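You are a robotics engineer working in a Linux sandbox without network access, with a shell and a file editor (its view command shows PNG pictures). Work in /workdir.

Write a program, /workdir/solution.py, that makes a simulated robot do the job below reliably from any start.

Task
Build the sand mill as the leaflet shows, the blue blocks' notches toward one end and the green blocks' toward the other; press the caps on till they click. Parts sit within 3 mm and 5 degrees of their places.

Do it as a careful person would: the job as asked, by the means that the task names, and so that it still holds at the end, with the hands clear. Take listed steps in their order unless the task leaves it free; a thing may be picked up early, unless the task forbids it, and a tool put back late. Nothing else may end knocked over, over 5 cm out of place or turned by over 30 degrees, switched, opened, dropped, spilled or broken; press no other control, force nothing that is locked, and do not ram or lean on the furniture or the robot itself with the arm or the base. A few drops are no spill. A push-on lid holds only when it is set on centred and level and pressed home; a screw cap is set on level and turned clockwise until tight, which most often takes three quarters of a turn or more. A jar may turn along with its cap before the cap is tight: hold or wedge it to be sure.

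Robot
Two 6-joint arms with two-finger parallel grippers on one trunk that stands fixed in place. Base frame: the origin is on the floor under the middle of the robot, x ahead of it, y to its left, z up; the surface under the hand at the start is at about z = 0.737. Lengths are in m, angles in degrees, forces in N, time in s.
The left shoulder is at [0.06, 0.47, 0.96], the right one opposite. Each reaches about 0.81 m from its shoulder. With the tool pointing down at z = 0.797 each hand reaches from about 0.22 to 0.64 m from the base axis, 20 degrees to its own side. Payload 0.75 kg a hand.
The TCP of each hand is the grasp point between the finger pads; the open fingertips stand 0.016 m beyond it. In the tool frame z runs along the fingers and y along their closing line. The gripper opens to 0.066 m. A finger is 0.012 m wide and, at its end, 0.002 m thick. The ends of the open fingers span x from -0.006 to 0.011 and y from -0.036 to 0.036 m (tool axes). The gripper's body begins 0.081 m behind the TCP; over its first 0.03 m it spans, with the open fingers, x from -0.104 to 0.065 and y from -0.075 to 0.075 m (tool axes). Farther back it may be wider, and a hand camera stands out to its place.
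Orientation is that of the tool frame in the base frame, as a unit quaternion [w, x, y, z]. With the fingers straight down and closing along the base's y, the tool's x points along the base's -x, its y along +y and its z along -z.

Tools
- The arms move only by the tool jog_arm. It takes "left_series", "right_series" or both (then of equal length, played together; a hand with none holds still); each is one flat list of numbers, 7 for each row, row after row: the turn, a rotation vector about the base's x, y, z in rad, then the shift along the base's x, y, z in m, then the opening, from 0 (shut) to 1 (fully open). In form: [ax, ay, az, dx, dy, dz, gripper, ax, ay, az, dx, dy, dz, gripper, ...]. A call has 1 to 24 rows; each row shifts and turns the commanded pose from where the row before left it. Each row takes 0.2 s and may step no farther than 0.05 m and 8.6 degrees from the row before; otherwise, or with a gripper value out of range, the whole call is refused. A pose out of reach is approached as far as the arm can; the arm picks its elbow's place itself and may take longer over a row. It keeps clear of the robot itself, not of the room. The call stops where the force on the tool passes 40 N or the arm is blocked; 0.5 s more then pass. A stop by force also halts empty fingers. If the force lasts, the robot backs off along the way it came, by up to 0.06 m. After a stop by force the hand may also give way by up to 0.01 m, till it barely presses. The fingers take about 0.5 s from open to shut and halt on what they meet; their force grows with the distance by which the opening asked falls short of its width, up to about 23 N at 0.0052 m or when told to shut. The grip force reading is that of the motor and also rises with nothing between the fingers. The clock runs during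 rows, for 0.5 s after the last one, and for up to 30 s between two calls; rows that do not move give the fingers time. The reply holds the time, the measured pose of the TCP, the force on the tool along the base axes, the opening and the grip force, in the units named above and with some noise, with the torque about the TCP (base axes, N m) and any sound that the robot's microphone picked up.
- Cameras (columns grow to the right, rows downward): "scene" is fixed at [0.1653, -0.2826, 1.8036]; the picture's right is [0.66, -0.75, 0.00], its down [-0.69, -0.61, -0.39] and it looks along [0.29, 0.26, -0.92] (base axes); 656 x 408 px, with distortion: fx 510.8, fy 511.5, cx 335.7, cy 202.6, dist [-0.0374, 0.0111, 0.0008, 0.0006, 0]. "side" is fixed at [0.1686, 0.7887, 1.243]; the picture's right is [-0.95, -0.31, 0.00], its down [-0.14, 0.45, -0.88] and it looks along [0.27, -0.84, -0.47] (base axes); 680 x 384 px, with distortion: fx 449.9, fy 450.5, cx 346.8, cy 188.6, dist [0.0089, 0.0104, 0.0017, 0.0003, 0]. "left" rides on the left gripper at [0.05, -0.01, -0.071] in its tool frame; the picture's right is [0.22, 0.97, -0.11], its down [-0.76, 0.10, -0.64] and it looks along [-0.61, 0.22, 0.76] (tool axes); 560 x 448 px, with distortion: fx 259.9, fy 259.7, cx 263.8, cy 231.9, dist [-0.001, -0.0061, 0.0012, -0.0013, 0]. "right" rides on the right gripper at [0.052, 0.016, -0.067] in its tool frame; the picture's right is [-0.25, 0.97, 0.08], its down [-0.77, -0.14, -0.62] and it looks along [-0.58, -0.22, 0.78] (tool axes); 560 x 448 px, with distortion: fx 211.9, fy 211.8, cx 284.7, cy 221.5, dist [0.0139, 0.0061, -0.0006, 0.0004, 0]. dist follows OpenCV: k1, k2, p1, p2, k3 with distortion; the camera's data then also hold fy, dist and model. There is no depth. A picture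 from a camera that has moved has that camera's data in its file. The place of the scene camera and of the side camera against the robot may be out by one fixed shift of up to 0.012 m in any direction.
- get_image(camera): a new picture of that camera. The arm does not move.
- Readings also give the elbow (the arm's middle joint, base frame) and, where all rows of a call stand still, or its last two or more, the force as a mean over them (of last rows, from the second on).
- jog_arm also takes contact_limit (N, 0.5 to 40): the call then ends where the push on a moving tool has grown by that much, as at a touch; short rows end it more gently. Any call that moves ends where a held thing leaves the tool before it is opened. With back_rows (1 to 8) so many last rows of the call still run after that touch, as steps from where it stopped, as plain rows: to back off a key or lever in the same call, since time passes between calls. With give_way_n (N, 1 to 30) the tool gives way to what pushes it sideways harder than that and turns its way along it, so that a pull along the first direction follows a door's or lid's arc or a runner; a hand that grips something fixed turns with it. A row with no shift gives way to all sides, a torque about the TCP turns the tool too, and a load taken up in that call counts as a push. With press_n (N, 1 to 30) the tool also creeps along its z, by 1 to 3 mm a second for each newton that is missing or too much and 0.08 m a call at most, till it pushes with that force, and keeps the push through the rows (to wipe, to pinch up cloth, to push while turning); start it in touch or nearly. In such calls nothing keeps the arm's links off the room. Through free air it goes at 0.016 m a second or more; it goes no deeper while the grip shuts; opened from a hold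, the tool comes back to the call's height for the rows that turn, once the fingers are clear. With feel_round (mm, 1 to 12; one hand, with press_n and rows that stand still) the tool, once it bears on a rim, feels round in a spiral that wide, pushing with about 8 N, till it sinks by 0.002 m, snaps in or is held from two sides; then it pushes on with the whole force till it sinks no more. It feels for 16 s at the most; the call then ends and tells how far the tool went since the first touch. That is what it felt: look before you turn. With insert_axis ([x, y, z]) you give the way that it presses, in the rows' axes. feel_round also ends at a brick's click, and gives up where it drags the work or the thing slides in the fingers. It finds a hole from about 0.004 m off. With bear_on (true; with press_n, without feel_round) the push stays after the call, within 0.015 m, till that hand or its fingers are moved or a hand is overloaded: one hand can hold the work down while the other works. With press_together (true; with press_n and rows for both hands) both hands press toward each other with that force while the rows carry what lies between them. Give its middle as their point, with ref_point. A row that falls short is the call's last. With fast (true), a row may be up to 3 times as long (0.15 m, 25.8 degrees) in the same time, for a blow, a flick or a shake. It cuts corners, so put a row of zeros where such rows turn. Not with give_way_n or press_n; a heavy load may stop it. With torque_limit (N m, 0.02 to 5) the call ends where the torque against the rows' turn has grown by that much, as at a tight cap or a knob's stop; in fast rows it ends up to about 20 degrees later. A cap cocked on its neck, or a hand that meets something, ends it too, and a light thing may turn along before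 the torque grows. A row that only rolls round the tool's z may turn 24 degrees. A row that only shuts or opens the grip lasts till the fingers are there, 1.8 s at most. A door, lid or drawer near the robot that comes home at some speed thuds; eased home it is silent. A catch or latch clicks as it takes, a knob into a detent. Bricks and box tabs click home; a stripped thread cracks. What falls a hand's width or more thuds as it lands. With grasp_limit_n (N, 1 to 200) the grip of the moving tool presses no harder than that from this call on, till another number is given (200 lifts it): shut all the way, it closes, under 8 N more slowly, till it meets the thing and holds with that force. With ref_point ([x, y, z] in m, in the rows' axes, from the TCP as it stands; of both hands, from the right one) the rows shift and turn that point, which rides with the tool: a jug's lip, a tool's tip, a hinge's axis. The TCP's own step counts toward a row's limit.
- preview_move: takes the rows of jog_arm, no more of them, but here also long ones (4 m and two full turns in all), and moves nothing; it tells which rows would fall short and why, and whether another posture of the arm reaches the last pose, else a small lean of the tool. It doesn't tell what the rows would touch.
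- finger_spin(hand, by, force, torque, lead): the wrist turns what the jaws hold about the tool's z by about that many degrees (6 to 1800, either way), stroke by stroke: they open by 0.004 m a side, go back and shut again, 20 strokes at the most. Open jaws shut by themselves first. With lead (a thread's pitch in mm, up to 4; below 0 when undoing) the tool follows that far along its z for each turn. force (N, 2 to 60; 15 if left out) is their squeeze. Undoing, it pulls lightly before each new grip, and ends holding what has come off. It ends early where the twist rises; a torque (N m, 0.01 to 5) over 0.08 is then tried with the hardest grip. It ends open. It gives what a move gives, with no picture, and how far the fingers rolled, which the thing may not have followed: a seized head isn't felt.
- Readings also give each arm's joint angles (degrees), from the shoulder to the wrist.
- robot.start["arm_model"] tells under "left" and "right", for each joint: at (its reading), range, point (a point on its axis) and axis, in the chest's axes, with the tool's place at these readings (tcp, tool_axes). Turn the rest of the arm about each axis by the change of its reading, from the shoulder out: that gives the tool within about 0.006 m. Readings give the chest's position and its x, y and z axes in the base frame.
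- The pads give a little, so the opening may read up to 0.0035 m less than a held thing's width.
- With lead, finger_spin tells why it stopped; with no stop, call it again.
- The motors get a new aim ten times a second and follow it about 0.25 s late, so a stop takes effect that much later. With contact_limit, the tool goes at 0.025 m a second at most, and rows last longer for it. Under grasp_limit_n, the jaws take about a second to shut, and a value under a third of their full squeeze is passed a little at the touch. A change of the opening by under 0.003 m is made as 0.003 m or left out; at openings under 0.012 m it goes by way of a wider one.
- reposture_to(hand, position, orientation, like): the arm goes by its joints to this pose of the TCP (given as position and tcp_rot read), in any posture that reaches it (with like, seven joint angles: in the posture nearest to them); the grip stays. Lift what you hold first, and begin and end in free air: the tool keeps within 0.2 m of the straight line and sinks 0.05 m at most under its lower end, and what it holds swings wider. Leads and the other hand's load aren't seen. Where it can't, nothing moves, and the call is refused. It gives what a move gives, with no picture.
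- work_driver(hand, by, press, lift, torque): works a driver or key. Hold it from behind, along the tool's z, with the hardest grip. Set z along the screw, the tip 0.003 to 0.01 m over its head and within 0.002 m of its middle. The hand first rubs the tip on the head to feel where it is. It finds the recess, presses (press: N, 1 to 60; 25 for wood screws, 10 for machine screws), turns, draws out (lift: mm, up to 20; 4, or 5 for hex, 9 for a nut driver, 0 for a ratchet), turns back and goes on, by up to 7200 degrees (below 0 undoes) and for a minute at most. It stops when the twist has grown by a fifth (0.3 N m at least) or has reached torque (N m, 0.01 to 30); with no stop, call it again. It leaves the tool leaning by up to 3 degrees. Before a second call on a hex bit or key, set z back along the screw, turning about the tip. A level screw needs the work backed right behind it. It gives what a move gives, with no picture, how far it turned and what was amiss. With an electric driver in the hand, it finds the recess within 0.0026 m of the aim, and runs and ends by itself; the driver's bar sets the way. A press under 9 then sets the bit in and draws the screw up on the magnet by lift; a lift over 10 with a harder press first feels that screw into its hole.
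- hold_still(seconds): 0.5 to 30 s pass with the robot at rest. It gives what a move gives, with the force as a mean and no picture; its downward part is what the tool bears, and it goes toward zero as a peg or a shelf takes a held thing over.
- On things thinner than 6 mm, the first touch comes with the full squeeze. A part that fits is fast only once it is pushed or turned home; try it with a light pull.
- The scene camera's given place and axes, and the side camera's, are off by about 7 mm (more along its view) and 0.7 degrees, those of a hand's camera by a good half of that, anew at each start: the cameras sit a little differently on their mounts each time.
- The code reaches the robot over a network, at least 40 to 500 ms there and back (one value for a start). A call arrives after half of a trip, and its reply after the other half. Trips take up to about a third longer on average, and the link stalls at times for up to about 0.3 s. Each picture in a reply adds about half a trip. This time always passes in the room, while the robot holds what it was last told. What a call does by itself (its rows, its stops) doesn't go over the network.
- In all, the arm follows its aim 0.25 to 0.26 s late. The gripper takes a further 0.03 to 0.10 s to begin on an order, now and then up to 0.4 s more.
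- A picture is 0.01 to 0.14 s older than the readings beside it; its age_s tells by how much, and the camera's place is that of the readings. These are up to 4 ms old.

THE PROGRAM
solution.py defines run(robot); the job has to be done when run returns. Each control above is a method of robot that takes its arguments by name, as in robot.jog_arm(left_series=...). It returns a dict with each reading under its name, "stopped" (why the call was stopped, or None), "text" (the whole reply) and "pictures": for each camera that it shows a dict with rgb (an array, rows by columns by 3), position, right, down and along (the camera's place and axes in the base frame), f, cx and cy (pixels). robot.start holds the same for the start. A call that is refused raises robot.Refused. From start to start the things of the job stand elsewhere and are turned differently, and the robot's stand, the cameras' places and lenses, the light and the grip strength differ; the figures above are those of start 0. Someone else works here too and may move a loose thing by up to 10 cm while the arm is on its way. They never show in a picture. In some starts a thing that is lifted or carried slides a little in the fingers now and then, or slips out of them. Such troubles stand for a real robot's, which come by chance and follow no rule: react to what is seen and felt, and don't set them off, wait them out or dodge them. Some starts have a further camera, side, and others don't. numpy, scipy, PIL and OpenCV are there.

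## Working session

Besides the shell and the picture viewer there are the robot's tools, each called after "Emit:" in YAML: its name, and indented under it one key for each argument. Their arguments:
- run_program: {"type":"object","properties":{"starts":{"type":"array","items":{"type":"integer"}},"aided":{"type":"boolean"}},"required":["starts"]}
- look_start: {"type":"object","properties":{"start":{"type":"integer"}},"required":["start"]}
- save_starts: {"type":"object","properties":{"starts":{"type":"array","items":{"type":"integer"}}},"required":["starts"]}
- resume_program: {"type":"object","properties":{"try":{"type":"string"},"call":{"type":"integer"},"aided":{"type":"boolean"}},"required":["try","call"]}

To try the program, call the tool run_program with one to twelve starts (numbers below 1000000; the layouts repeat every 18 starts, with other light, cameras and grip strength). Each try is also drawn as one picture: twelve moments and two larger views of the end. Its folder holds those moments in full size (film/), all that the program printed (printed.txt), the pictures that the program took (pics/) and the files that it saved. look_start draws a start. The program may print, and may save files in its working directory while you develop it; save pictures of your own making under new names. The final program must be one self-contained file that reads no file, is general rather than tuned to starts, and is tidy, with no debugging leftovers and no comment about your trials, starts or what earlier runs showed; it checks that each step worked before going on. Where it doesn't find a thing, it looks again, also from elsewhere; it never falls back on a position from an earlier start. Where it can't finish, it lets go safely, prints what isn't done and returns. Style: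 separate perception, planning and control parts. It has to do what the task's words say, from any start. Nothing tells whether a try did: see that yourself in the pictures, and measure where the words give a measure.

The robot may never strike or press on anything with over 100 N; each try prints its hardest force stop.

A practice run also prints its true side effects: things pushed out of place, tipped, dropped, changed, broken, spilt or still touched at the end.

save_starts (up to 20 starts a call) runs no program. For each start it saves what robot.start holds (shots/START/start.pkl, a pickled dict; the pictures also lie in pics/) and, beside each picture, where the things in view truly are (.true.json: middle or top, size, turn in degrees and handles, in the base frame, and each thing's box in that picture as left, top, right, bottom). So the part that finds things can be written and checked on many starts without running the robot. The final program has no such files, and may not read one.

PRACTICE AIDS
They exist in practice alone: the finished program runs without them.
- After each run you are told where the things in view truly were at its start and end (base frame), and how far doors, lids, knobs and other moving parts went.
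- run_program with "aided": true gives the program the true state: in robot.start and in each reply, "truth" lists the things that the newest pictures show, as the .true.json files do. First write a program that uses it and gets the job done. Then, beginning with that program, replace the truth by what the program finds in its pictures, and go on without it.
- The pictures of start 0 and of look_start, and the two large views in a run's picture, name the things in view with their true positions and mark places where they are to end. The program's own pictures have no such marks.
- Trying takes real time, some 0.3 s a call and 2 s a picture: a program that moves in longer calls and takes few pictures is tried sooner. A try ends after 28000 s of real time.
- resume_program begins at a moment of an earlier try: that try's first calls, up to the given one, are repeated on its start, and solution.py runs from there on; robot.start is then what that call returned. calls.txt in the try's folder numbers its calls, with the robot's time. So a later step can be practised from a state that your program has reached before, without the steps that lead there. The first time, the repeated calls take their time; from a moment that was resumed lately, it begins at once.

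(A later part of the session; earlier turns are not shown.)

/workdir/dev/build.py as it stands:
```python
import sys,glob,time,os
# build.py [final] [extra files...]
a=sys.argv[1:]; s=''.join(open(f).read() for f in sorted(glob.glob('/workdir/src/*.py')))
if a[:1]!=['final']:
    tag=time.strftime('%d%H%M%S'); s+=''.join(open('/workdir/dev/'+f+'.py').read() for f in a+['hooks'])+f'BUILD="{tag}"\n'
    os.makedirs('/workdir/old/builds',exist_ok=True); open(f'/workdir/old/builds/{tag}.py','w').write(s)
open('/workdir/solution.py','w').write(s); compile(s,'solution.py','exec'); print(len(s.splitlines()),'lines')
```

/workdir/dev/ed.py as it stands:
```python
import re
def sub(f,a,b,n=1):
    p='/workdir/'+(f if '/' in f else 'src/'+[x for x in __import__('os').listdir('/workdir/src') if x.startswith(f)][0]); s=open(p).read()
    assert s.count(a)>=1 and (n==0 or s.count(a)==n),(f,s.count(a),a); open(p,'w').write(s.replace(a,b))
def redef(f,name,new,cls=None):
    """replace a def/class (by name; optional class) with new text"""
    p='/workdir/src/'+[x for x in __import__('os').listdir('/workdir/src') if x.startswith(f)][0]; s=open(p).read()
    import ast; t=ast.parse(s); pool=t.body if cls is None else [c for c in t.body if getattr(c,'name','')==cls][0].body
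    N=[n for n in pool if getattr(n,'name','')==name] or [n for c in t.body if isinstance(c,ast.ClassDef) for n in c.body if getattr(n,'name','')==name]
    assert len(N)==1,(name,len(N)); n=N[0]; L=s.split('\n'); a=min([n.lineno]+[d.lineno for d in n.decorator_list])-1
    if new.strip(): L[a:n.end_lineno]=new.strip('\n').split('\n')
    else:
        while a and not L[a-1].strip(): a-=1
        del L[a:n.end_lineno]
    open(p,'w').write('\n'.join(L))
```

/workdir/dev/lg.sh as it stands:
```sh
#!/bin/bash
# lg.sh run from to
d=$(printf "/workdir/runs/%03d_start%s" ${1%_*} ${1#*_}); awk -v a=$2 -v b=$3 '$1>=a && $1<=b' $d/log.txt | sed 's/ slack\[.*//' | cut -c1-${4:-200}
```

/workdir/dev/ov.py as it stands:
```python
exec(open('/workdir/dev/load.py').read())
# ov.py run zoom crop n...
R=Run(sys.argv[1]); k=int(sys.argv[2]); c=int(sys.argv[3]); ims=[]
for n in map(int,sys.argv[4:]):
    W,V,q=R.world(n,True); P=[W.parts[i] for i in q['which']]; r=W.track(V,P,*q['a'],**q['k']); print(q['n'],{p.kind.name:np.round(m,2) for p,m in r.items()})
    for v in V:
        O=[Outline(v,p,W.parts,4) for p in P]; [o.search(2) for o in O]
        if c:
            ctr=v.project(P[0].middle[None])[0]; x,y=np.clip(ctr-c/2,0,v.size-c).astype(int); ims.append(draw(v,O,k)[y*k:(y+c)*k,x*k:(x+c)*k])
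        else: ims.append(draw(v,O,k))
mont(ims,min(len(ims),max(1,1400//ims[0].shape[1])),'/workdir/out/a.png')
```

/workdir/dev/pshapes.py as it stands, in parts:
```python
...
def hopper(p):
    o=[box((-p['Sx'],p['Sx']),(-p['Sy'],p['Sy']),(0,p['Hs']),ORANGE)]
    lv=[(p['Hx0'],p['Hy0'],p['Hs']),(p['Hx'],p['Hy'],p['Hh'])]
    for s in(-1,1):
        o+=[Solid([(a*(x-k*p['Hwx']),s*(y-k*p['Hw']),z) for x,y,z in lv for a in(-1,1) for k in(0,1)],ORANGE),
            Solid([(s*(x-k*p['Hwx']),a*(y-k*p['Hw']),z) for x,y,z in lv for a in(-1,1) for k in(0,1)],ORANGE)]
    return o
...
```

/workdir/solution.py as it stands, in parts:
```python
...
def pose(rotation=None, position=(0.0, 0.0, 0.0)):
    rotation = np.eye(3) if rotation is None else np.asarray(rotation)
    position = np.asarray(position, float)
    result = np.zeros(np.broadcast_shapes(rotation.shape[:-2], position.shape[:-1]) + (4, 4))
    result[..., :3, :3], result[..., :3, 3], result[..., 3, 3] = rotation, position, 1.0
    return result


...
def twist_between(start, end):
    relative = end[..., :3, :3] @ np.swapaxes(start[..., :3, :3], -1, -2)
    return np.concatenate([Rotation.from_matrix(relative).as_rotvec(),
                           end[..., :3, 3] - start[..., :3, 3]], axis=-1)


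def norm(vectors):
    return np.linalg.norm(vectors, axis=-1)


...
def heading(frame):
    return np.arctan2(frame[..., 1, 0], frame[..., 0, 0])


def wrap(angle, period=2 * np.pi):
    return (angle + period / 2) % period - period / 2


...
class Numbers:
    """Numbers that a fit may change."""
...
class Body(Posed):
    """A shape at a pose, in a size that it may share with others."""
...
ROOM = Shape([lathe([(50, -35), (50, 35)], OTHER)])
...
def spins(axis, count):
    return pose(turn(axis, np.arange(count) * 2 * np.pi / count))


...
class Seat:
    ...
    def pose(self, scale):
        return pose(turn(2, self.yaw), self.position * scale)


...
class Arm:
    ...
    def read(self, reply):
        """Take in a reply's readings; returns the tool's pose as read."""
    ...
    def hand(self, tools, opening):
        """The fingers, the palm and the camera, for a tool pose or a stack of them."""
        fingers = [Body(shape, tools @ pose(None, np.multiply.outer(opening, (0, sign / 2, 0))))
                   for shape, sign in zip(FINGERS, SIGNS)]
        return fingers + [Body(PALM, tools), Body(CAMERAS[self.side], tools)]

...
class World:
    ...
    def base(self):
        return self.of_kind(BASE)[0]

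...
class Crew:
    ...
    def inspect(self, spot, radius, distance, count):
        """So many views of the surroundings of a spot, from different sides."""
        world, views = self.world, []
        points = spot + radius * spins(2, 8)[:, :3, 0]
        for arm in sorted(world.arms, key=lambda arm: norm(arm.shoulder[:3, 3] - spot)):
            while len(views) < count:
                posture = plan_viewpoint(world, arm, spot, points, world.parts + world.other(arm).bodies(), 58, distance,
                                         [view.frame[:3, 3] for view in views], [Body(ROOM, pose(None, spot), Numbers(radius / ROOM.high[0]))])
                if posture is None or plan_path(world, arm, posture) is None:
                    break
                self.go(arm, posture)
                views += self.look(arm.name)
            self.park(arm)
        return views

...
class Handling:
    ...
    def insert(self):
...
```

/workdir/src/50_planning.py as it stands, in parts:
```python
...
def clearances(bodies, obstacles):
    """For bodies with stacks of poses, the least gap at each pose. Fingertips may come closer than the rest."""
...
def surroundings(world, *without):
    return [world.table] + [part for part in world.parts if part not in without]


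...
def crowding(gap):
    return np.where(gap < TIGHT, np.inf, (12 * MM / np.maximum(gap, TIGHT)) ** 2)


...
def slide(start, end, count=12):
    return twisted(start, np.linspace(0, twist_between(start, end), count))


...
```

```bash
cd /workdir; for s in 154 158 160 161 164; do echo "== $s"; grep -h "survey" runs/032_start$s/log.txt; grep -B2 "SETBACK" runs/032_start$s/log.txt | cut -c1-170 | grep -v "^--"; grep " found" runs/032_start$s/log.txt | cut -c1-90; done
```

```text
== 154
  68 99 survey 14 scale 0.976 ['scene', 'side'] [-18. -369. 0. -5. 5. 18. 0. 6. 8.]
 425 574 seize
 431 588 see r bri 9 d[-0.3 0.1 -0.5] e[27.4 69.2 -0.2]-2.0 slack[-0. 0. 0.]
 431 588 !!SETBACK the bridge isn't where it was
 453 625 found True 0 [466.7 -266.8 762.9] e[0.7 -0.8 -0.1]-0.1 TRUE [([0.466, -0.266, 0.7
== 158
  68 102 survey 14 scale 1.042 ['scene', 'side'] [6. -361. -3. 10. 6. -12. 0. -4. 1.]
 257 419 grip 0.0 -> 20.1
 258 422 ## ['stopped in row 6 (left hand): the held thing left the tool; the commanded pose is now the measured one']
 258 422 !!SETBACK left arm: the part slipped out of the fingers
 289 487 grip 0.0 -> 20.1
 290 489 ## ['stopped in row 6 (left hand): the held thing left the tool; the commanded pose is now the measured one']
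 290 489 !!SETBACK left arm: the part slipped out of the fingers
 283 464 found True 0 [612.8 197.7 775.3] e[5.8 -2.3 -0.7]-0.4 TRUE [([0.388, 0.148, 0.776
 314 530 found True 0 [612.2 204.2 775.3] e[6.2 -1.8 -0.7]-0.6 TRUE [([0.388, 0.148, 0.776
== 160
  69 124 survey 14 scale 0.938 ['scene', 'side'] [1. -364. -0. 3. 4. -19. 0. 3. -4.]
 591 1007 carry_over
 595 1018 see r hop 84 d[0.7 -0.4 0.1 1. -0.5 6.4] e[6.3 0.3 0.4]-0.4 slack[0. 0. 0.]
 595 1018 !!SETBACK the hopper has slid too far in the fingers
== 161
  69 114 survey 14 scale 0.928 ['scene', 'side'] [3. -359. 4. -27. -5. -12. 0. -10. -6.]
 107 202 see r bas 18 d[1.4 1.3 0.9] e[-44.6 -13.8 -1.4]-49.6 slack[-0.1 -0. 0. ]
 107 202 see r bas 11 d[0. 0.5 0.3] e[7.9 16.9 -1.4]21.1 slack[0. 0. 0.2]
 107 202 !!SETBACK the base hasn't followed the hand
 164 305 carry_over
 165 308 ## ['stopped in row 5 (left hand): the held thing left the tool; the commanded pose is now the measured one']
 165 308 !!SETBACK left arm: the part slipped out of the fingers
 456 756 carry_over
 457 759 ## ['stopped in row 7 (right hand): the held thing left the tool; the commanded pose is now the measured one']
 457 759 !!SETBACK right arm: the part slipped out of the fingers
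 713 1146 carry_over
 717 1154 see r hop 79 d[0.3 0.5 0.1 0.5 -0.2 7.1] e[-3.5 1.5 0.5]0.2 slack[0. 0. 0.]
 717 1154 !!SETBACK the hopper has slid too far in the fingers
 130 249 found True 0 [265.3 307.8 747.2] e[-5.7 1.8 0.2] TRUE [([0.384, -0.067, 0.828], -
 188 349 found True 1 [501.6 200.7 748. ] e[-5.4 2.7 0. ]0.0 TRUE [([0.365, 0.137, 0.763],
 481 808 found True 3 [571.6 -347.9 755.5] e[-3.4 3.1 0.5]0.6 TRUE [([0.575, -0.351, 0.755
== 164
  69 114 survey 14 scale 0.936 ['scene', 'side'] [7. -360. -5. -20. -2. 10. 0. -1. 2.]
 423 680 glide z805 miss [0.2 0.1 -0.2 0.8 -0. -1. ] F [1.1 3.1 3.6]
 424 680 see r cap 0 d[0. 0. 0.] e[-57.5 -19.6 -1.4] slack[-0. 0. 0.1]
 424 680 !!SETBACK the cap isn't where it was
 628 906 see lr cap 86/70 d[-0. 0. 0. 0.3 -0.7 0.7] e[4.9 0.8 -1.5] bas 66/65 d[0. 0.3 -0.4] e[5.4 2.6 -1.2]-0.0 bri 94/97 d[0. 0. 0. 0.3 -0.4 0. ] e[5.4 1.6 -1.3]-0.0 sl
 630 906 see lr cap 89/76 d[-0. -0. 0. 0.1 -0.1 -0.3] e[4.7 0.9 -1.4] bas 70/63 d[-0.1 0.1 0.3] e[5.5 2.9 -1.2]-0.1 bri 93/97 d[-0. 0. -0.1 0.1 0.3 -0. ] e[5.5 1.9 -1.3]-
 630 906 !!SETBACK the cap doesn't go on
 630 906 set_aside
 631 908 glide z960 miss [0.2 -0.2 -0.1 0.7 0.6 -2. ] F [4.3 -9.4 -2.3]
 633 914 !!SETBACK no place for the cap
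 445 717 found True 0 [325.6 155.6 755.7] e[3.6 2.6 -1.3] TRUE [([0.462, 0.362, 0.757], -2
 663 967 found True 0 [331.9 151.5 755.7] e[2.9 2.5 -1.3] TRUE [([0.462, 0.362, 0.757], -2
```

```bash
cd /workdir; dev/lg.sh 32_164 575 645 135 | grep -v "settle" | cut -c1-135; echo; dev/lg.sh 32_161 84 135 150
```

```text
 577 860 see lr cap 87/80 d[0. 0. -0. -0.3 0.1 0.3] e[5.7 0.9 -1.1] bas 66/28 d[-0.1 -0.2 -0. ] e[5.5 2.8 -1.2]0.3 bri 93/96 d[0. 0. -0
 581 863 see lr cap 88/72 d[0. 0. -0. 0.1 0.3 0.1] e[6.2 1.5 -1. ] bas 66/26 d[-0. 0. 0.2] e[5.5 3. -1.2]0.3 bri 95/96 d[0. 0. -0. 0. 0
 582 866 glide z934 miss [1.2 0.7 0.1 -1.8 1.8 -9.7] F [3.3 -2.6 6.5]
 584 866 see lr cap 84/73 d[-0. 0. 0. 0.1 -0.3 0.1] e[5.7 1.4 -0.2] bas 76/46 d[-0.1 0. 0.1] e[5.6 3. -1.2]0.2 bri 91/97 d[0. -0. -0.1 
 586 866 see lr cap 77/79 d[-0. 0. 0. 0.2 0. -0.2] e[5.5 1.7 -0.3] bas 73/66 d[0.1 -0.1 0.1] e[5.5 2.1 -1.2]0.2 bri 90/97 d[0. -0. 0.1 
 587 868 glide z949 miss [-0.3 -0.2 0.2 1.9 -0.9 2.7] F [-9.1 15.4 -1.3]
 587 868 align
 595 875 see lr cap 88/82 d[-0. 0. 0. -0.3 -0.1 -0.1] e[6.1 0.4 -1.2] bas 88/69 d[-0.1 -0. -0. ] e[5.4 2.1 -1.2]0.1 bri 94/97 d[-0. 0. 
 596 878 glide z937 miss [1.1 0.2 -0.2 -0.4 1.8 -7. ] F [-0.1 -2.8 6.3]
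 598 878 see lr cap 89/75 d[0. 0. -0. 0.1 0. 0.3] e[6.3 0.9 -1. ] bas 68/66 d[0. 0. 0.] e[5.4 2.1 -1.2]0.2 bri 90/97 d[-0. -0. 0. 0. 0.
 600 878 see lr cap 71/85 d[0. -0. -0. 0.8 0.1 -0.5] e[5.8 1.7 -0.4] bas 76/66 d[0. -0.1 0.3] e[5.3 2.5 -1.2]0.2 bri 90/98 d[0. -0. 0. 
 601 881 glide z949 miss [0.6 0.4 0.2 -0.4 0.5 -2.9] F [2.1 -5.3 -2.8]
 601 881 align
 609 888 see lr cap 84/82 d[-0. 0. 0. 0.5 1.2 -2.4] e[5.2 3.8 -0.1] bas 81/70 d[-0.2 -0.5 -0.4] e[4.8 3. -1.2]-0.0 bri 94/97 d[-0. 0. -
 617 895 see lr cap 88/72 d[-0. 0. 0. -1.2 -1.2 2.4] e[5.9 0.9 -1. ] bas 88/68 d[-0. 0.2 -0.2] e[5. 2.8 -1.2]-0.0 bri 97/97 d[-0. 0. -0
 625 903 see lr cap 88/88 d[0. 0. -0. 0.1 -0. -0.3] e[5. 1. -0.4] bas 60/71 d[-0. 0. 0.2] e[5.1 3. -1.2]-0.1 bri 97/97 d[0. 0. -0. 0. 0
 626 906 glide z935 miss [0.8 1. 0.2 -1.3 1.3 -10.6] F [-5. 9.3 7. ]
 628 906 see lr cap 86/70 d[-0. 0. 0. 0.3 -0.7 0.7] e[4.9 0.8 -1.5] bas 66/65 d[0. 0.3 -0.4] e[5.4 2.6 -1.2]-0.0 bri 94/97 d[0. 0. 0. 0
 630 906 see lr cap 89/76 d[-0. -0. 0. 0.1 -0.1 -0.3] e[4.7 0.9 -1.4] bas 70/63 d[-0.1 0.1 0.3] e[5.5 2.9 -1.2]-0.1 bri 93/97 d[-0. 0. 
 630 906 !!SETBACK the cap doesn't go on
 630 906 back_out
 630 906 set_aside
 631 908 glide z960 miss [0.2 -0.2 -0.1 0.7 0.6 -2. ] F [4.3 -9.4 -2.3]
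 633 914 !!SETBACK no place for the cap
 633 914 lay_down
 637 924 glide z791 miss [0.1 -0.4 0.2 -0.4 1.2 1. ] F [-5.7 2.8 3.6]
 638 925 glide z782 miss [0.1 -0.1 -0.1 -1. 0.7 0.8] F [-5. 2.7 4.2]
 639 926 glide z773 miss [0.1 -0. 0. -1.1 0.9 0.1] F [-5.1 3.2 4.2]
 640 928 glide z765 miss [0.2 0. 0.1 -1. 0.7 -1.9] F [-6. 6.5 10.6]
 641 929 glide z759 miss [0.9 0.3 -0.1 -3.7 2.8 -6.6] F [-8.4 6.8 15.5]
 641 929 release
 642 931 grip 30.8 -> 30.6
 645 933 see ss bas 91/53 d[0.1 -1.1 0. ] e[4.4 2.9 -1.3]-0.0
 645 933 FIND cap

  84 166 glide z818 miss [-0.2 -0.1 -0.3 -0.1 -2.3 -0.2] F [1.8 -1.3 2.4]
  85 168 glide z808 miss [-0.1 0. -0.3 -1.3 -1.4 -2.5] F [-0.2 2.9 12. ]
  85 168 release
  86 169 grip 32.6 -> 32.9
  88 171 see l gre 97 d[0.4 2.2 1.7] e[-4.8 1.7 -0. ]0.4
  90 171 see ss bas 77/84 d[-0. 0. -0.] e[-3.7 2.5 -0.4]-0.3
  90 171 TRANSFER base right table cost 8.8 from [494.3 -138.4] to [370. -75.] spot [-46. 36. 45.] tilt 45 lean 0
  90 171 seize
  95 184 see r bas 87 d[0. 2.7 -0.1] e[-1.1 2.5 -0.5]-0.2
  96 186 glide z790 miss [-0. 0.1 -0.1 0.2 0.8 -0.3] F [-4.6 -4. 4.5]
  97 186 see r bas 71 d[-0.1 -1.3 -0.3] e[-2.4 2.1 -0.4]-0.3
  97 186 settle 0 [0. 0.1 -0.2 -1.3 0.5 0.5]
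  98 188 grip 0.0 -> 8.5
 100 193 glide z790 miss [-0.3 -0. 0.1 0.8 -1.3 -0.3] F [-3. -2.4 3.5]
 101 193 see r bas 68 d[1.1 0.1 1.5] e[-3.3 2.2 -0.4]-0.7
 103 197 glide z789 miss [-0.4 0.1 0.1 0.3 -0.9 -1.2] F [-2.2 -3.3 2.8]
 104 197 see r bas 29 d[0.6 1. -0.3] e[-6.3 -7.1 -1.4]-10.1
 104 197 see r bas 37 d[1.3 0.7 0.7] e[-14.4 -14. -1.4]-21.5
 104 197 see r bas 54 d[-0.9 -1.2 -2. ] e[-2.6 0.5 -1.4]0.3
 104 197 see r bas 24 d[2.6 1.6 0.5] e[-22.7 -20.3 -1.4]-32.2
 104 197 see r bas 25 d[-0.3 0. 0.2] e[2.5 13.1 -1.4]13.0
 104 197 see r bas 7 d[0.6 1.3 -1.2] e[-33.3 -26.1 -1.4]-46.2
 104 197 see r bas 19 d[-0.2 0.2 0.5] e[4.2 24.4 -1.4]25.0
 106 202 glide z790 miss [-0.5 0. -0. -0.3 -1.6 -2. ] F [-1.7 -3.9 3.2]
 107 202 see r bas 14 d[-0.3 1.5 1.7] e[-12.7 -6. -1.4]-15.2
 107 202 see r bas 23 d[0.1 -0.5 -0. ] e[-24.6 -12.3 -1.4]-26.9
 107 202 see r bas 42 d[3.7 1.5 0.5] e[-3.8 -0.7 -1.4]0.8
 107 202 see r bas 20 d[0.2 0.9 0.7] e[-34. -13.9 -1.4]-38.8
 107 202 see r bas 23 d[-0.7 -0.1 -0.3] e[1.9 6.8 -1.4]8.3
 107 202 see r bas 18 d[1.4 1.3 0.9] e[-44.6 -13.8 -1.4]-49.6
 107 202 see r bas 11 d[0. 0.5 0.3] e[7.9 16.9 -1.4]21.1
 107 202 !!SETBACK the base hasn't followed the hand
 107 202 back_out
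 107 202 release
 108 204 grip 23.3 -> 23.7
 111 206 see ss bas 23/23 d[1.6 -0.2 1.1] e[-13.4 -6.5 -0.4]-13.4
 111 206 FIND base
 130 249 found True 0 [265.3 307.8 747.2] e[-5.7 1.8 0.2] TRUE [([0.384, -0.067, 0.828], -6.0, 0)]
 130 249 TRANSFER base right table cost 1.3 from [379.7 -65.1] to [345. -75.] spot [46. -36. 45.] tilt 45 lean 0
 130 249 seize
 134 261 see r bas 67 d[0.1 -1. 2.1] e[-5.2 4. -0.4]0.6
 135 263 glide z790 miss [-0.4 0.2 0.1 -0.7 -0.6 -2.3] F [2.3 0.6 2.5]
```

```bash
cd /workdir; export OMP_NUM_THREADS=1 OPENBLAS_NUM_THREADS=1; grep "TRANSFER cap" runs/032_start164/log.txt; dev/lg.sh 32_164 520 630 400 | grep "settle\|glide" | cut -c1-90; python3 dev/ov.py 32_164 3 200 598 628
```

```text
 382 611 TRANSFER cap left seat cost 4.3 from [445.9 224.9] to [422. -92.1] spot [-2.1 0. 11.6] tilt 44 lean 0
 417 664 TRANSFER cap right seat cost 4.9 from [264.2 133.7] to [391.7 -152.1] spot [-1.7 0. 12. ] tilt 34 lean 0
 445 717 TRANSFER cap left seat cost 5.0 from [325.6 155.6] to [390.8 -152.3] spot [-2.1 0. 11.6] tilt 45 lean 0
 663 967 TRANSFER cap right seat cost 5.7 from [331.9 151.5] to [385.7 -155.5] spot [-1.7 0. 12. ] tilt 34 lean 0
 693 1018 TRANSFER cap left seat cost 4.1 from [462.9 366. ] to [343.2 -54.4] spot [-1.7 0. 12. ] tilt 35 lean 0
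 741 1086 TRANSFER cap left seat cost 4.1 from [307.5 291.2] to [310.3 -113.7] spot [-1.7 0. 12. ] tilt 34 lean 0
 523 814 settle 6 [-0.3 -0.1 -0.1 -0.1 0.2 -1. ]
 526 817 glide z936 miss [0.7 0.5 0.2 -1.1 2.5 -5.8] F [3.4 -7.2 9.4]
 531 820 glide z947 miss [0. -0.1 0.1 0.7 0.3 3.3] F [8. -15.4 -1.6]
 532 821 settle 1 [-0.1 0.2 0. 0. -0.4 1.8]
 538 827 settle 4 [-0.9 0.2 -0.6 -0.1 0.5 0.2]
 541 829 settle 1 [0.1 -0.5 -1.4 -0.4 0.1 -0.7]
 548 836 settle 5 [-0.7 -0.1 -0.4 0.1 -0.4 1.5]
 551 838 glide z934 miss [1.5 0.5 -0. -0.1 3.3 -9. ] F [0.3 -3.5 5.7]
 556 841 glide z947 miss [-0.3 0.1 0. -0.3 -1.1 3.8] F [2.9 -3.5 -5.6]
 561 847 settle 5 [0.3 0.1 -0.1 -0.1 -0.4 0.8]
 567 852 settle 4 [0.3 -0.3 0.3 0.4 0.1 0.1]
 575 860 settle 6 [0.7 -0.1 0. -0. 0.3 -1.2]
 579 863 settle 2 [0.4 -0.1 0.2 0. 0.1 -0.3]
 582 866 glide z934 miss [1.2 0.7 0.1 -1.8 1.8 -9.7] F [3.3 -2.6 6.5]
 587 868 glide z949 miss [-0.3 -0.2 0.2 1.9 -0.9 2.7] F [-9.1 15.4 -1.3]
 593 875 settle 6 [0.3 0.4 -0.2 -0.1 -0.5 -1.2]
 596 878 glide z937 miss [1.1 0.2 -0.2 -0.4 1.8 -7. ] F [-0.1 -2.8 6.3]
 601 881 glide z949 miss [0.6 0.4 0.2 -0.4 0.5 -2.9] F [2.1 -5.3 -2.8]
 607 888 settle 6 [0.5 0.2 0.3 0.4 0.1 0.2]
 615 895 settle 6 [0.8 0.6 0.6 -0.9 -0.7 0.2]
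 623 903 settle 6 [0.3 0.4 0.4 -0.4 0. 0.8]
 626 906 glide z935 miss [0.8 1. 0.2 -1.3 1.3 -10.6] F [-5. 9.3 7. ]
598 {'cap': array([0.89, 0.76]), 'base': array([0.68, 0.67]), 'bridge': array([0.91, 0.98])}
628 {'cap': array([0.87, 0.7 ]), 'base': array([0.67, 0.66]), 'bridge': array([0.95, 0.97])}
```

View /workdir/out/a.png

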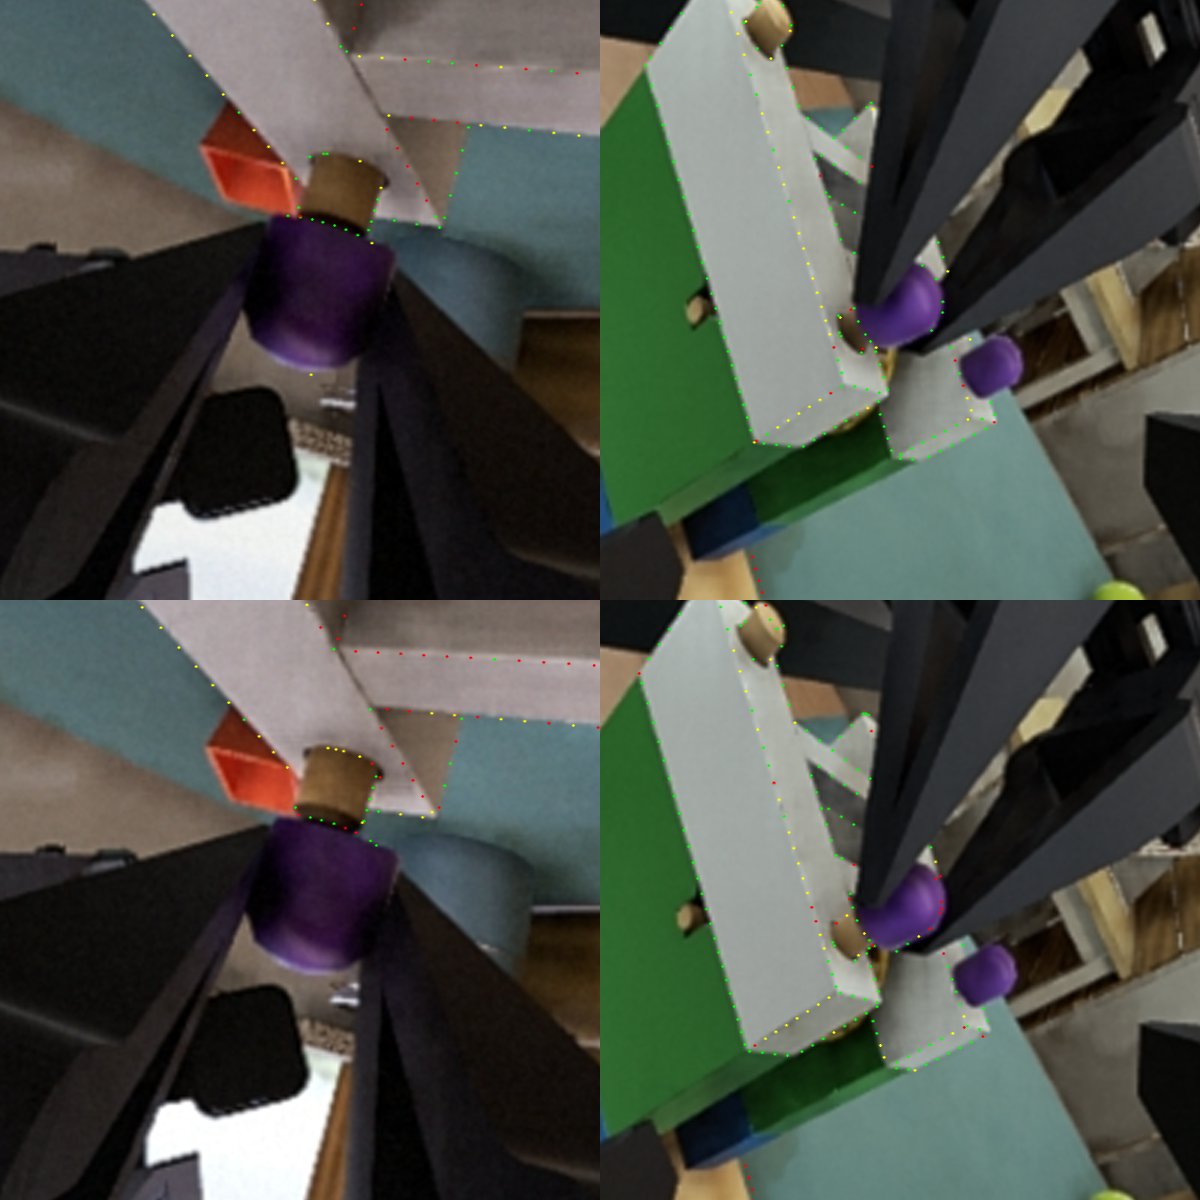

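```bash
cd /workdir; cp -r src old/src_ctx10b; python3 dev/build.py final; cat > /tmp/lint.py <<'E'
import ast,re,collections
s=open('/workdir/solution.py').read(); t=ast.parse(s)
words=collections.Counter(n.id for n in ast.walk(t) if isinstance(n,ast.Name) and isinstance(n.ctx,ast.Load))+collections.Counter(n.attr for n in ast.walk(t) if isinstance(n,ast.Attribute) and isinstance(n.ctx,ast.Load))
for n in ast.walk(t):
    if isinstance(n,(ast.FunctionDef,ast.ClassDef)) and not words[n.name] and not n.name.startswith('__'): print('unused def',n.name)
    if isinstance(n,ast.Attribute) and isinstance(n.ctx,ast.Store) and not words[n.attr]: print('unused attr',n.attr)
    if isinstance(n,(ast.Import,ast.ImportFrom)):
        for a in n.names:
            if not words[a.asname or a.name]: print('unused import',a.name)
    if isinstance(n,ast.FunctionDef):
        loads={x.id for x in ast.walk(n) if isinstance(x,ast.Name) and isinstance(x.ctx,ast.Load)}
        for x in ast.walk(n):
            if isinstance(x,ast.Name) and isinstance(x.ctx,ast.Store) and x.id not in loads and x.id!='_': print('unused local',n.name,x.id)
        for a in n.args.args:
            if a.arg not in loads and a.arg!='self': print('unused arg',n.name,a.arg)
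for n in t.body:
    if isinstance(n,ast.Assign):
        for x in ast.walk(n):
            if isinstance(x,ast.Name) and isinstance(x.ctx,ast.Store) and not words[x.id]: print('unused global',x.id)
print('longest',sorted(map(len,s.split('\n')))[-5:],sum(len(l)>130 for l in s.split('\n')))
E
python3 /tmp/lint.py; grep -n -i "truth\|open(\|pickle\|print(\|trial\|debug\|TODO\|start [0-9]" solution.py; grep -n "^# [A-Z]" solution.py; sed -n 1,40p solution.py
```

```text
2611 lines
longest [131, 133, 135, 137, 143] 7
2594:            print("Setback:", setback)
2609:        print("Stopped:", repr(trouble))
2611:    print("Not fitted: " + ", ".join(undone) if undone else "The sand mill is built.")
21:# Geometry: poses are 4 x 4 matrices; a twist is a turn and a shift in the base's axes
228:# Models: the parts of the kit at their nominal size, and the robot's hand (mm)
334:# Models: how each kind of part may stand, be held and be seated
505:# Perception: colours, told relative to the table top so that a camera's cast drops out
563:# Perception: pictures, and fitting the shapes to their edges
841:# Models: the arms
956:# Perception: what is known of the scene, and how pictures bring it up to date
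1504:# Planning: free paths
1615:# Planning: how to hold a part
1842:# Planning: where to build
1909:# Planning: where to look from
1937:# Planning: what to do next
1987:# Control: driving soft joints that sag and stick
2110:# Control: getting about and looking around
2260:# Control: handling one part
2572:# The job
import contextlib
import copy
import functools
import itertools
import re

import cv2
import numpy as np
from scipy import ndimage
from scipy.spatial import ConvexHull
from scipy.spatial.transform import Rotation

MM = 0.001
DEG = np.pi / 180
UP = np.array([0.0, 0.0, 1.0])
HANDS = ("left", "right")
TABLE_LEVEL = 0.737    # roughly; the survey measures it


# =====================================================================================
# Geometry: poses are 4 x 4 matrices; a twist is a turn and a shift in the base's axes
# =====================================================================================

def pose(rotation=None, position=(0.0, 0.0, 0.0)):
    rotation = np.eye(3) if rotation is None else np.asarray(rotation)
    position = np.asarray(position, float)
    result = np.zeros(np.broadcast_shapes(rotation.shape[:-2], position.shape[:-1]) + (4, 4))
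    result[..., :3, :3], result[..., :3, 3], result[..., 3, 3] = rotation, position, 1.0
    return result


def turn(axis, angle):
    """Rotation matrices about the x (0), y (1) or z (2) axis."""
    angle = np.asarray(angle, float)
    i, j = (axis + 1) % 3, (axis + 2) % 3
    result = np.zeros(angle.shape + (3, 3))
    result[..., axis, axis] = 1.0
    result[..., i, i] = result[..., j, j] = np.cos(angle)
    result[..., j, i] = np.sin(angle)
    result[..., i, j] = -np.sin(angle)
```

```bash
cd /workdir; cat src/40_kinematics.py; grep -n "#\|\"\"\"" src/10* src/20* src/22* src/50* | grep -v "=====" | cut -d: -f3- | sed 's/^ *//' | cut -c1-170; awk 'length>130 {print FILENAME": "$0}' src/*
```

```text
# =====================================================================================
# Models: the arms
# =====================================================================================

JOINT_AXES = (2, 1, 1, 2, 1, 2)
JOINT_LINKS = np.array([(0, 0, 0), (0, 0, 0), (0.05955, 0, 0.3), (0, 0, 0.2), (0, 0, 0.1), (0, 0, 0.1997)])
JOINT_LOW = np.array([-170, -95, 24, -170, 12, -170]) * DEG
JOINT_HIGH = np.array([170, 69.7, 170, 170, 122, 170]) * DEG
LINK_MASSES = np.array([0.0, 0.8, 0.3, 0.4, 0.3, 0.6])
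LINK_CENTRES = np.array([(0, 0, 0), (0.02, 0, 0.2), (0, 0, 0.1), (0, 0, 0.05), (0, 0, 0.045), (-0.01, 0, -0.1)])


def link_frames(shoulder, angles):
    """The frame after each joint; the last is the tool's."""
    frames = [shoulder]
    for joint, (axis, link) in enumerate(zip(JOINT_AXES, JOINT_LINKS)):
        frames.append(frames[-1] @ pose(turn(axis, angles[..., joint]), link))
    return frames[1:]


def jacobian(frames, point):
    axes = np.array([frame[:3, axis] for frame, axis in zip(frames, JOINT_AXES)])
    return np.hstack([axes, np.cross(axes, point - np.array(frames)[:, :3, 3])]).T


def solve_joints(shoulder, tool):
    """Joint angles of tool poses with the elbow up and the wrist bent forward; NaN out of reach."""
    local = inverse(shoulder) @ tool
    wrist = local[..., :3, 3] - JOINT_LINKS[5, 2] * local[..., :3, 2]
    upper, fore = norm(JOINT_LINKS[2]), JOINT_LINKS[3:5, 2].sum()
    crook = np.arctan2(JOINT_LINKS[2, 0], JOINT_LINKS[2, 2])
    cosine = (norm(wrist) ** 2 - upper ** 2 - fore ** 2) / (2 * upper * fore)
    elbow = np.where(abs(cosine) < 1, np.arccos(cosine.clip(-1, 1)), np.nan)
    waist = np.arctan2(wrist[..., 1], wrist[..., 0])
    lean = (np.arctan2(norm(wrist[..., :2]), wrist[..., 2])
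            - np.arctan2(fore * np.sin(elbow), upper + fore * np.cos(elbow)))
    rest = np.swapaxes(turn(2, waist) @ turn(1, lean + elbow), -1, -2) @ local[..., :3, :3]
    return np.stack([waist, lean - crook, elbow + crook,
                     np.arctan2(rest[..., 1, 2], rest[..., 0, 2]),
                     np.arccos(rest[..., 2, 2].clip(-1, 1)),
                     np.arctan2(rest[..., 2, 1], -rest[..., 2, 0])], -1)


def weight_torques(frames):
    """What each joint bears of the arm's own weight, in N m."""
    centres = [carry(frame, centre[None])[..., 0, :] for frame, centre in zip(frames, LINK_CENTRES)]
    torques = []
    for joint, (frame, axis) in enumerate(zip(frames, JOINT_AXES)):
        moment = sum(mass * (centre - frame[..., :3, 3]) for mass, centre in zip(LINK_MASSES[joint:], centres[joint:]))
        torques.append(np.sum(np.cross(moment, -9.81 * UP) * frame[..., :3, axis], -1))
    return np.stack(torques, -1)


class Arm:
    """What is known of an arm: its readings, how far they are out, and what it holds."""

    ERROR_SPREADS = np.repeat([1 * DEG, 4 * MM, 1.2 * DEG, 2.5 * DEG, 0.3 * DEG, 1.5 * MM], 3)

    def __init__(self, name, start):
        self.name = name
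        self.side = 1 if name == "left" else -1
        self.park = np.array([-10 * self.side, -20, 100, 0, 85, 0]) * DEG
        self.shoulder = pose(None, (0.06, 0.47 * self.side, 0.96))
        self.errors = Numbers(*np.zeros(18))    # of the shoulder's pose, the joints' zeros, the tool's pose
        self.slack = np.zeros(6)                # what the last look found beyond these errors
        self.lens = View(start["pictures"][name])
        self.mount = inverse(self.read(start)) @ self.lens.frame
        self.load = self.hold = None            # the part in the fingers and its pose in the tool's frame

    def read(self, reply):
        """Take in a reply's readings; returns the tool's pose as read."""
        self.readings = [float(angle) for angle in reply[self.name + "_joint angles"]]
        angles = np.delete(self.readings, 2) * DEG * (-self.side, 1, 1, -self.side, 1, -self.side)
        frames = link_frames(self.shoulder, angles)
        position = np.array(reply[self.name + "_position"])
        self.angles = angles + np.linalg.pinv(jacobian(frames, position)[3:]) @ (position - frames[-1][:3, 3])
        self.opening = reply[self.name + "_grip_width"]
        return pose(Rotation.from_quat(np.roll(reply[self.name + "_tcp_rot"], -1)).as_matrix(), position)

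    def frames(self, angles):
        shoulder, zeros, tool = self.errors.values.reshape(3, 6)
        frames = link_frames(twisted(self.shoulder, shoulder), angles + zeros)
        return frames[:-1] + [twisted(frames[-1] @ twisted(pose(), tool), self.slack)]

    def tool(self, angles=None):
        return self.frames(self.angles if angles is None else angles)[-1]

    def solve(self, tools):
        """The joints' readings at which the tool truly has these poses; NaN where it can't."""
        shoulder, zeros, tool = self.errors.values.reshape(3, 6)
        flanges = twisted(tools, -self.slack) @ inverse(twisted(pose(), tool))
        angles = solve_joints(twisted(self.shoulder, shoulder), flanges) - zeros
        return np.where(np.all((angles > JOINT_LOW) & (angles < JOINT_HIGH), -1, keepdims=True), angles, np.nan)

    def hand(self, tools, opening):
        """The fingers, the palm and the camera, for a tool pose or a stack of them."""
        fingers = [Body(shape, tools @ pose(None, np.multiply.outer(opening, (0, sign / 2, 0))))
                   for shape, sign in zip(FINGERS, SIGNS)]
        return fingers + [Body(PALM, tools), Body(CAMERAS[self.side], tools)]

    def bodies(self, angles=None, opening=None):
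        frames = self.frames(self.angles if angles is None else angles)
        hand = self.hand(frames[-1], self.opening if opening is None else opening)
        return hand + [Body(FOREARM, frames[2]), Body(UPPER_ARM, frames[1])]

    def aim_camera(self, eyes, target, rolls):
        """Tool poses that put the camera at the eyes and show the target clear above the fingers."""
        ahead = unit(target - eyes)
        across = unit(np.cross(UP, target - self.shoulder[:3, 3]))
        across = unit(np.cross(UP, ahead) + 0.1 * across)
        down = unit(np.cross(ahead, across))
        axes = np.stack([np.cross(down, ahead), down, ahead], -1) @ turn(2, rolls) @ turn(0, -23 * DEG)
        return pose(axes, eyes) @ inverse(self.mount)
TABLE_LEVEL = 0.737    # roughly; the survey measures it
# Geometry: poses are 4 x 4 matrices; a twist is a turn and a shift in the base's axes
"""Rotation matrices about the x (0), y (1) or z (2) axis."""
"""Points given in a frame (or a stack of frames), in the frame's parent."""
"""A convex piece of one paint, given by its corners in mm."""
"""Where unit rays enter the solid: their indices, distances and the faces' normals."""
"""A turned piece from (radius, height) pairs."""
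"""Solids that make up one rigid thing."""
"""A grid of the distances to the surface, negative inside, good up to RANGE."""
"""Points spread over the surface, corners and edges first."""
"""Numbers that a fit may change."""
"""Something with a pose that a fit may change."""
"""A shape at a pose, in a size that it may share with others."""
# Models: the parts of the kit at their nominal size, and the robot's hand (mm)
"""In the tool's frame, when shut."""
"""A hand's camera on its stalk, in the tool's frame."""
# Models: how each kind of part may stand, be held and be seated
"""The fingers pinch a spot (mm) across the y of the part's axes, which may be turned to a bearing and rolled.
"""
"""The tool's pose in the part's frame."""
"""The grasp as it has turned out, with the part at this pose of the tool's frame."""
"""Across the thickness; a block that lies flat is taken between its notch and its end, or across its height."""
"""Across a beam or a crossbar; one that lies on its side also across the upper beam's height."""
"""A cap that has fallen over is taken less deep, to spare the table."""
"""Across the flat walls, or by one of them; one that has fallen over also by a slanted wall or the spigot."""
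"""A kind of part. Symmetries map it onto itself.
"""
"""The different turns that the part can have in a stance, by steps of so many degrees."""
"""Some points just under the surface where that has the part's own colour."""
"""A part's place in the frame of the mill's base, and the height at which it first meets the mill (mm)."""
"""A part is held, at its seat in the mill, in one of its stances on the table, or (stance None) lies anyhow."""
self.fast = kind is not CAP    # a cap is fast only once it has clicked
# Planning: free paths
"""For bodies with stacks of poses, the least gap at each pose. Fingertips may come closer than the rest."""
"""For each posture, whether the hand would come too near its own arm."""
"""How awkward postures are to work in; infinite where they leave no room to correct."""
"""Joint angles along a straight shift of the tool."""
"""A path as far as the arm can follow it."""
"""Waypoints that take an arm and its load to a posture, clear of everything; None if there are none."""
"""The straight way on which the open hand best leaves a place, and its smallest gaps summed up as a cost."""
# Planning: how to hold a part
"""The ways to take a part from, or leave it at, any of some poses, by a straight rise or descent.
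"""
"""Whether the best symmetry for a pose, arm and grasp has been checked; if not, it is now."""
"""How awkward it is for an arm to take these tool poses over the table and to rise from them."""
"""An arm takes a part with a grasp and sets it down at a place, which may be a seat."""
"""Choose among these places anew, for the part as it now sits in the fingers. False if none will do."""
"""The first transfer of the cheapest way along legs, each a pair of Holds; many poses may be offered for one stop."""
"""Whether a loose part takes up room that the mill needs."""
"""Poses on the table in which a part would have room, and what speaks against each."""
"""The next transfer of one of the parts toward a seat: straight there, or first to where it can be taken better."""
"""A transfer to a free and handy place: upright, or else so that the next can bring the part nearer to that."""
"""Grasps of nothing that put the fingertips low and close behind a part, on a line through a point."""
"""Where a part ends if it is pushed so far along a line that passes to the left of its middle by so much."""
"""A transfer that pushes a part from where it can't be taken toward where it may be. Later tries vary more."""
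# Planning: where to build
"""How awkward the whole build would be with the base at each of these poses."""
"""Where the base had best stand, and the loose parts that are in its way there."""
"""A transfer that slides the base by one of its posts to a site, or as far toward it as one grip can."""
# Planning: where to look from
"""A posture from which a hand's camera sees points around a focus, past some screens and unlike other eyes."""
src/22_kinds.py:     return [Grasp((0, 0, radius), 36, pitch, 0, lean=lean) for lean in (0, -25, 25) for pitch in range(-30, 31, 30 if lean else 6)]
src/30_views.py:         outlines = [Outline(view, body, bodies, 3.0 if focus is None and body.shape is not CAP.shape else 1.5) for view, body in pairs]
src/45_world.py:                      if norm(part.middle - base.middle) < 0.1 and abs(wrap(heading(part.frame) - heading(base.frame), np.pi)) < 15 * DEG]
src/50_planning.py:             gaps = clearances(arm.hand(self.frames @ self.grips[grasp, symmetry], self.openings[grasp]), surroundings(world, part))
src/50_planning.py:              + 0.3 * np.nan_to_num(norm(postures - arm.angles)) + sum(3 * (sights @ unit(eye - focus)) ** 4 for eye in other_eyes))
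src/60_control.py:         aims = np.concatenate([slide(start, end, int(norm(twist_between(start, end).reshape(2, 3) / self.LONGEST_ROW).max()) + 2)[1:]
src/70_crew.py:                                          [view.frame[:3, 3] for view in views], [Body(ROOM, pose(None, spot), Numbers(radius / ROOM.high[0]))])
```

```bash
cd /workdir; grep -n -B3 -A2 "gaps = clearances(arm.hand(self.frames\|0.3 \* np.nan_to_num(norm(postures - arm.angles))" src/50_planning.py; cat > src/00_header.py <<'E'
"""Builds the sand mill with two arms: blue blocks, red wheel, green blocks, yellow wheel, bridge, caps, hopper.

Models      the shapes of the parts, their seats in the mill, and the arms.
Perception  fits these shapes to the pictures. That finds the parts and also calibrates the arms and the cameras.
Planning    chooses the next transfer from the scene as it is: which part, which hand, which grasp, which path.
Control     carries a transfer out while the hands' cameras watch, and checks it. After a setback the part is
            looked for anew.

Lengths are in m and angles in rad unless said otherwise.
"""

E
git mv 2>/dev/null; mv src/40_kinematics.py src/23_kinematics.py
```

```text
138-        self.costs = self.reach + (1.0 if len(frames) > 1 else 0.3)
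139-        for hand, arm in enumerate(world.arms * (len(frames) == 1)):
140-            grasp, symmetry = np.nonzero(np.isfinite(self.reach[0, hand]))
141:            gaps = clearances(arm.hand(self.frames @ self.grips[grasp, symmetry], self.openings[grasp]), surroundings(world, part))
142-            self.costs[0, hand, grasp, symmetry] += 1.3 * crowding(gaps)
143-        self.least = self.costs.min(-1)
--
417-    sights = np.column_stack([np.cos(high) * np.cos(around), np.cos(high) * np.sin(around), np.sin(high)])
418-    postures = arm.solve(arm.aim_camera(focus + far[:, None] * sights, focus, roll))
419-    costs = (strain(postures) + ((far - distance) / 0.09) ** 2 + ((high / DEG - elevation) / 25) ** 2
420:             + 0.3 * np.nan_to_num(norm(postures - arm.angles)) + sum(3 * (sights @ unit(eye - focus)) ** 4 for eye in other_eyes))
421-    lens, best, least = copy.copy(arm.lens), None, np.inf
422-    for index in np.argsort(costs)[:600]:
```

View /workdir/runs/032_start161/film.png

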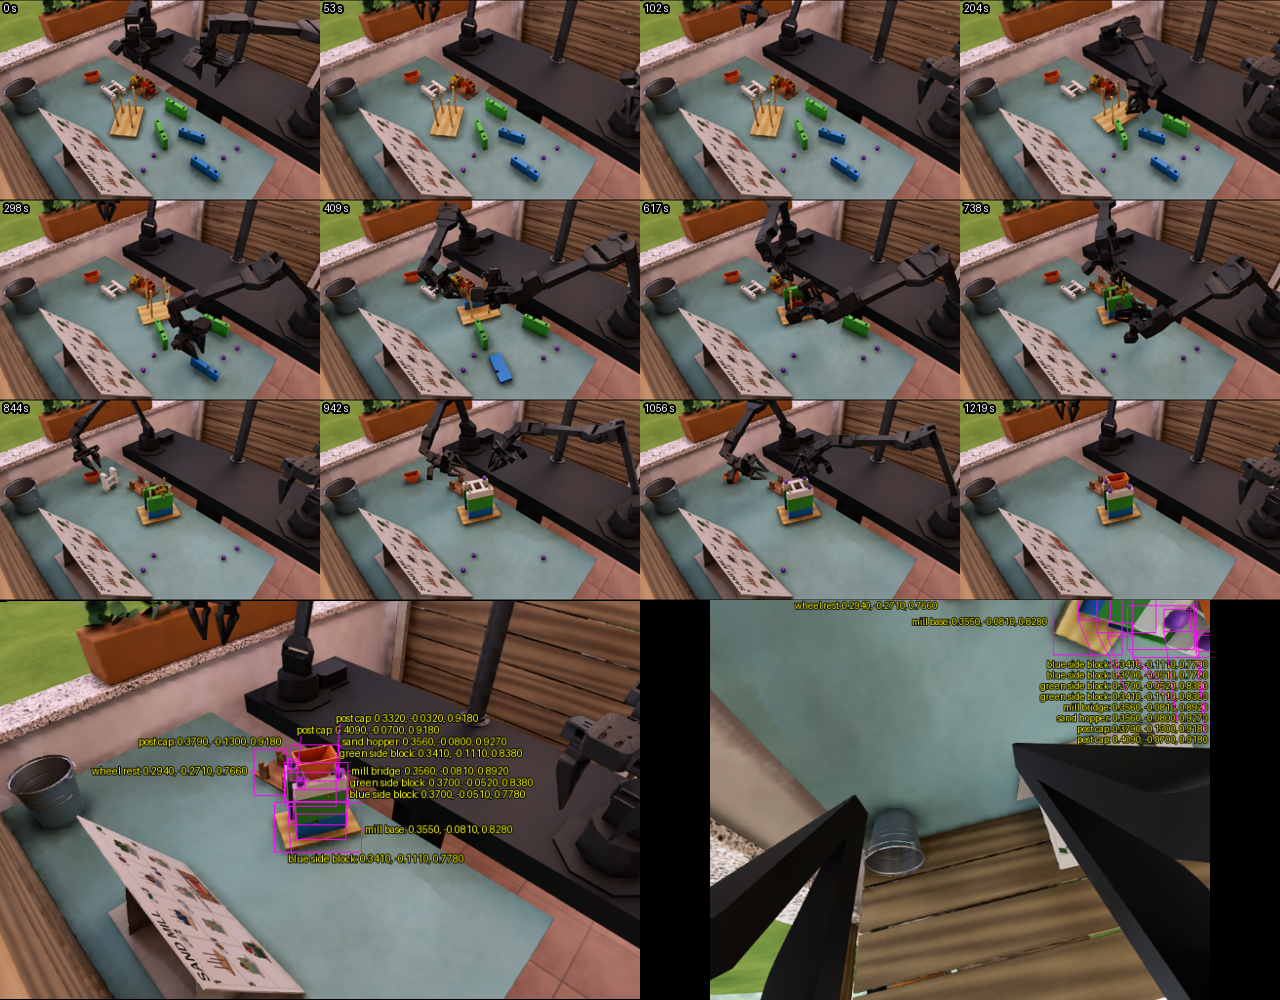

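```bash
cd /workdir && export OMP_NUM_THREADS=1 OPENBLAS_NUM_THREADS=1 && cat > /tmp/e.py <<'E'
import sys; sys.path.insert(0,'dev')
from ed import *
sub('22','''lean=lean) for lean in (0, -25, 25) for pitch in range(-30, 31, 30 if lean else 6)]''','''lean=lean)
            for lean in (0, -25, 25) for pitch in range(-30, 31, 30 if lean else 6)]''')
sub('30','''else 1.5) for view, body in pairs]''','''else 1.5)
                    for view, body in pairs]''')
sub('45','''< 0.1 and abs(wrap(heading(part.frame) - heading(base.frame), np.pi))''','''< 0.1
                     and abs(wrap(heading(part.frame) - heading(base.frame), np.pi))''')
sub('50','''            gaps = clearances(arm.hand(self.frames @ self.grips[grasp, symmetry], self.openings[grasp]), surroundings(world, part))
            self.costs[0, hand, grasp, symmetry] += 1.3 * crowding(gaps)
''','''            bodies = arm.hand(self.frames @ self.grips[grasp, symmetry], self.openings[grasp])
            self.costs[0, hand, grasp, symmetry] += 1.3 * crowding(clearances(bodies, surroundings(world, part)))
''')
sub('50','''norm(postures - arm.angles)) + sum(3''','''norm(postures - arm.angles))
             + sum(3''')
sub('60','''        aims = np.concatenate([slide(start, end, int(norm(twist_between(start, end).reshape(2, 3) / self.LONGEST_ROW).max()) + 2)[1:]
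                               for start, end in zip([self.command, *aims], aims)])''','''        aims = np.concatenate([
            slide(start, end, int(norm(twist_between(start, end).reshape(2, 3) / self.LONGEST_ROW).max()) + 2)[1:]
            for start, end in zip([self.command, *aims], aims)])''')
sub('70','''[Body(ROOM, pose(None, spot), Numbers(radius / ROOM.high[0]))])''','''[room])''')
sub('70','''        points = spot + radius * spins(2, 8)[:, :3, 0]
''','''        points = spot + radius * spins(2, 8)[:, :3, 0]
        room = Body(ROOM, pose(None, spot), Numbers(radius / ROOM.high[0]))
''')
E
python3 /tmp/e.py; sed -n 125,147p src/50_planning.py; python3 dev/build.py final; python3 /tmp/lint.py; cd /tmp && python3 -c "
import importlib.util,time; t=time.time(); s=importlib.util.spec_from_file_location('s','/workdir/solution.py'); m=importlib.util.module_from_spec(s); s.loader.exec_module(m); print(m.run,time.time()-t)"; cd /workdir; rm -rf __pycache__; cp solution.py old/final_a.py; head -14 solution.py
```

```text
    Costs are indexed by pose, arm, grasp and symmetry; each is checked in full only when it matters.
    """

    def __init__(self, world, part, frames, rise, taking, grasps=None):
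        self.world, self.part, self.frames, self.rise = world, part, np.array(frames), rise
        self.grasps = grasps = grasps or part.kind.grasps
        self.openings = np.array([grasp.opening(world.scale) for grasp in grasps])
        symmetries = part.kind.symmetries if rise else part.kind.symmetries[:1]
        self.grips = symmetries @ np.array([[grasp.tool(world.scale, taking)] for grasp in grasps])
        self.reach = np.concatenate([
            np.stack([reach_costs(arm, some @ self.grips, self.openings[:, None], rise, world.table) for arm in world.arms], 1)
            for some in np.array_split(self.frames[:, None, None], len(frames) // 20 + 1)])
        self.reach += np.array([[grasp.cost / 2] for grasp in grasps])
        self.costs = self.reach + (1.0 if len(frames) > 1 else 0.3)
        for hand, arm in enumerate(world.arms * (len(frames) == 1)):
            grasp, symmetry = np.nonzero(np.isfinite(self.reach[0, hand]))
            bodies = arm.hand(self.frames @ self.grips[grasp, symmetry], self.openings[grasp])
            self.costs[0, hand, grasp, symmetry] += 1.3 * crowding(clearances(bodies, surroundings(world, part)))
        self.least = self.costs.min(-1)
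        self.ways = {}

    def best(self, *index):
        return (*index, self.costs[index].argmin())
2628 lines
longest [128, 128, 129, 129, 130] 0
<function run at 0x7f6f1a618e00> 0.32503628730773926
"""Builds the sand mill with two arms: blue blocks, red wheel, green blocks, yellow wheel, bridge, caps, hopper.

Models      the shapes of the parts, their seats in the mill, and the arms.
Perception  fits these shapes to the pictures. That finds the parts and also calibrates the arms and the cameras.
Planning    chooses the next transfer from the scene as it is: which part, which hand, which grasp, which path.
Control     carries a transfer out while the hands' cameras watch, and checks it. After a setback the part is
            looked for anew.

Lengths are in m and angles in rad unless said otherwise.
"""

import contextlib
import copy
import functools
```

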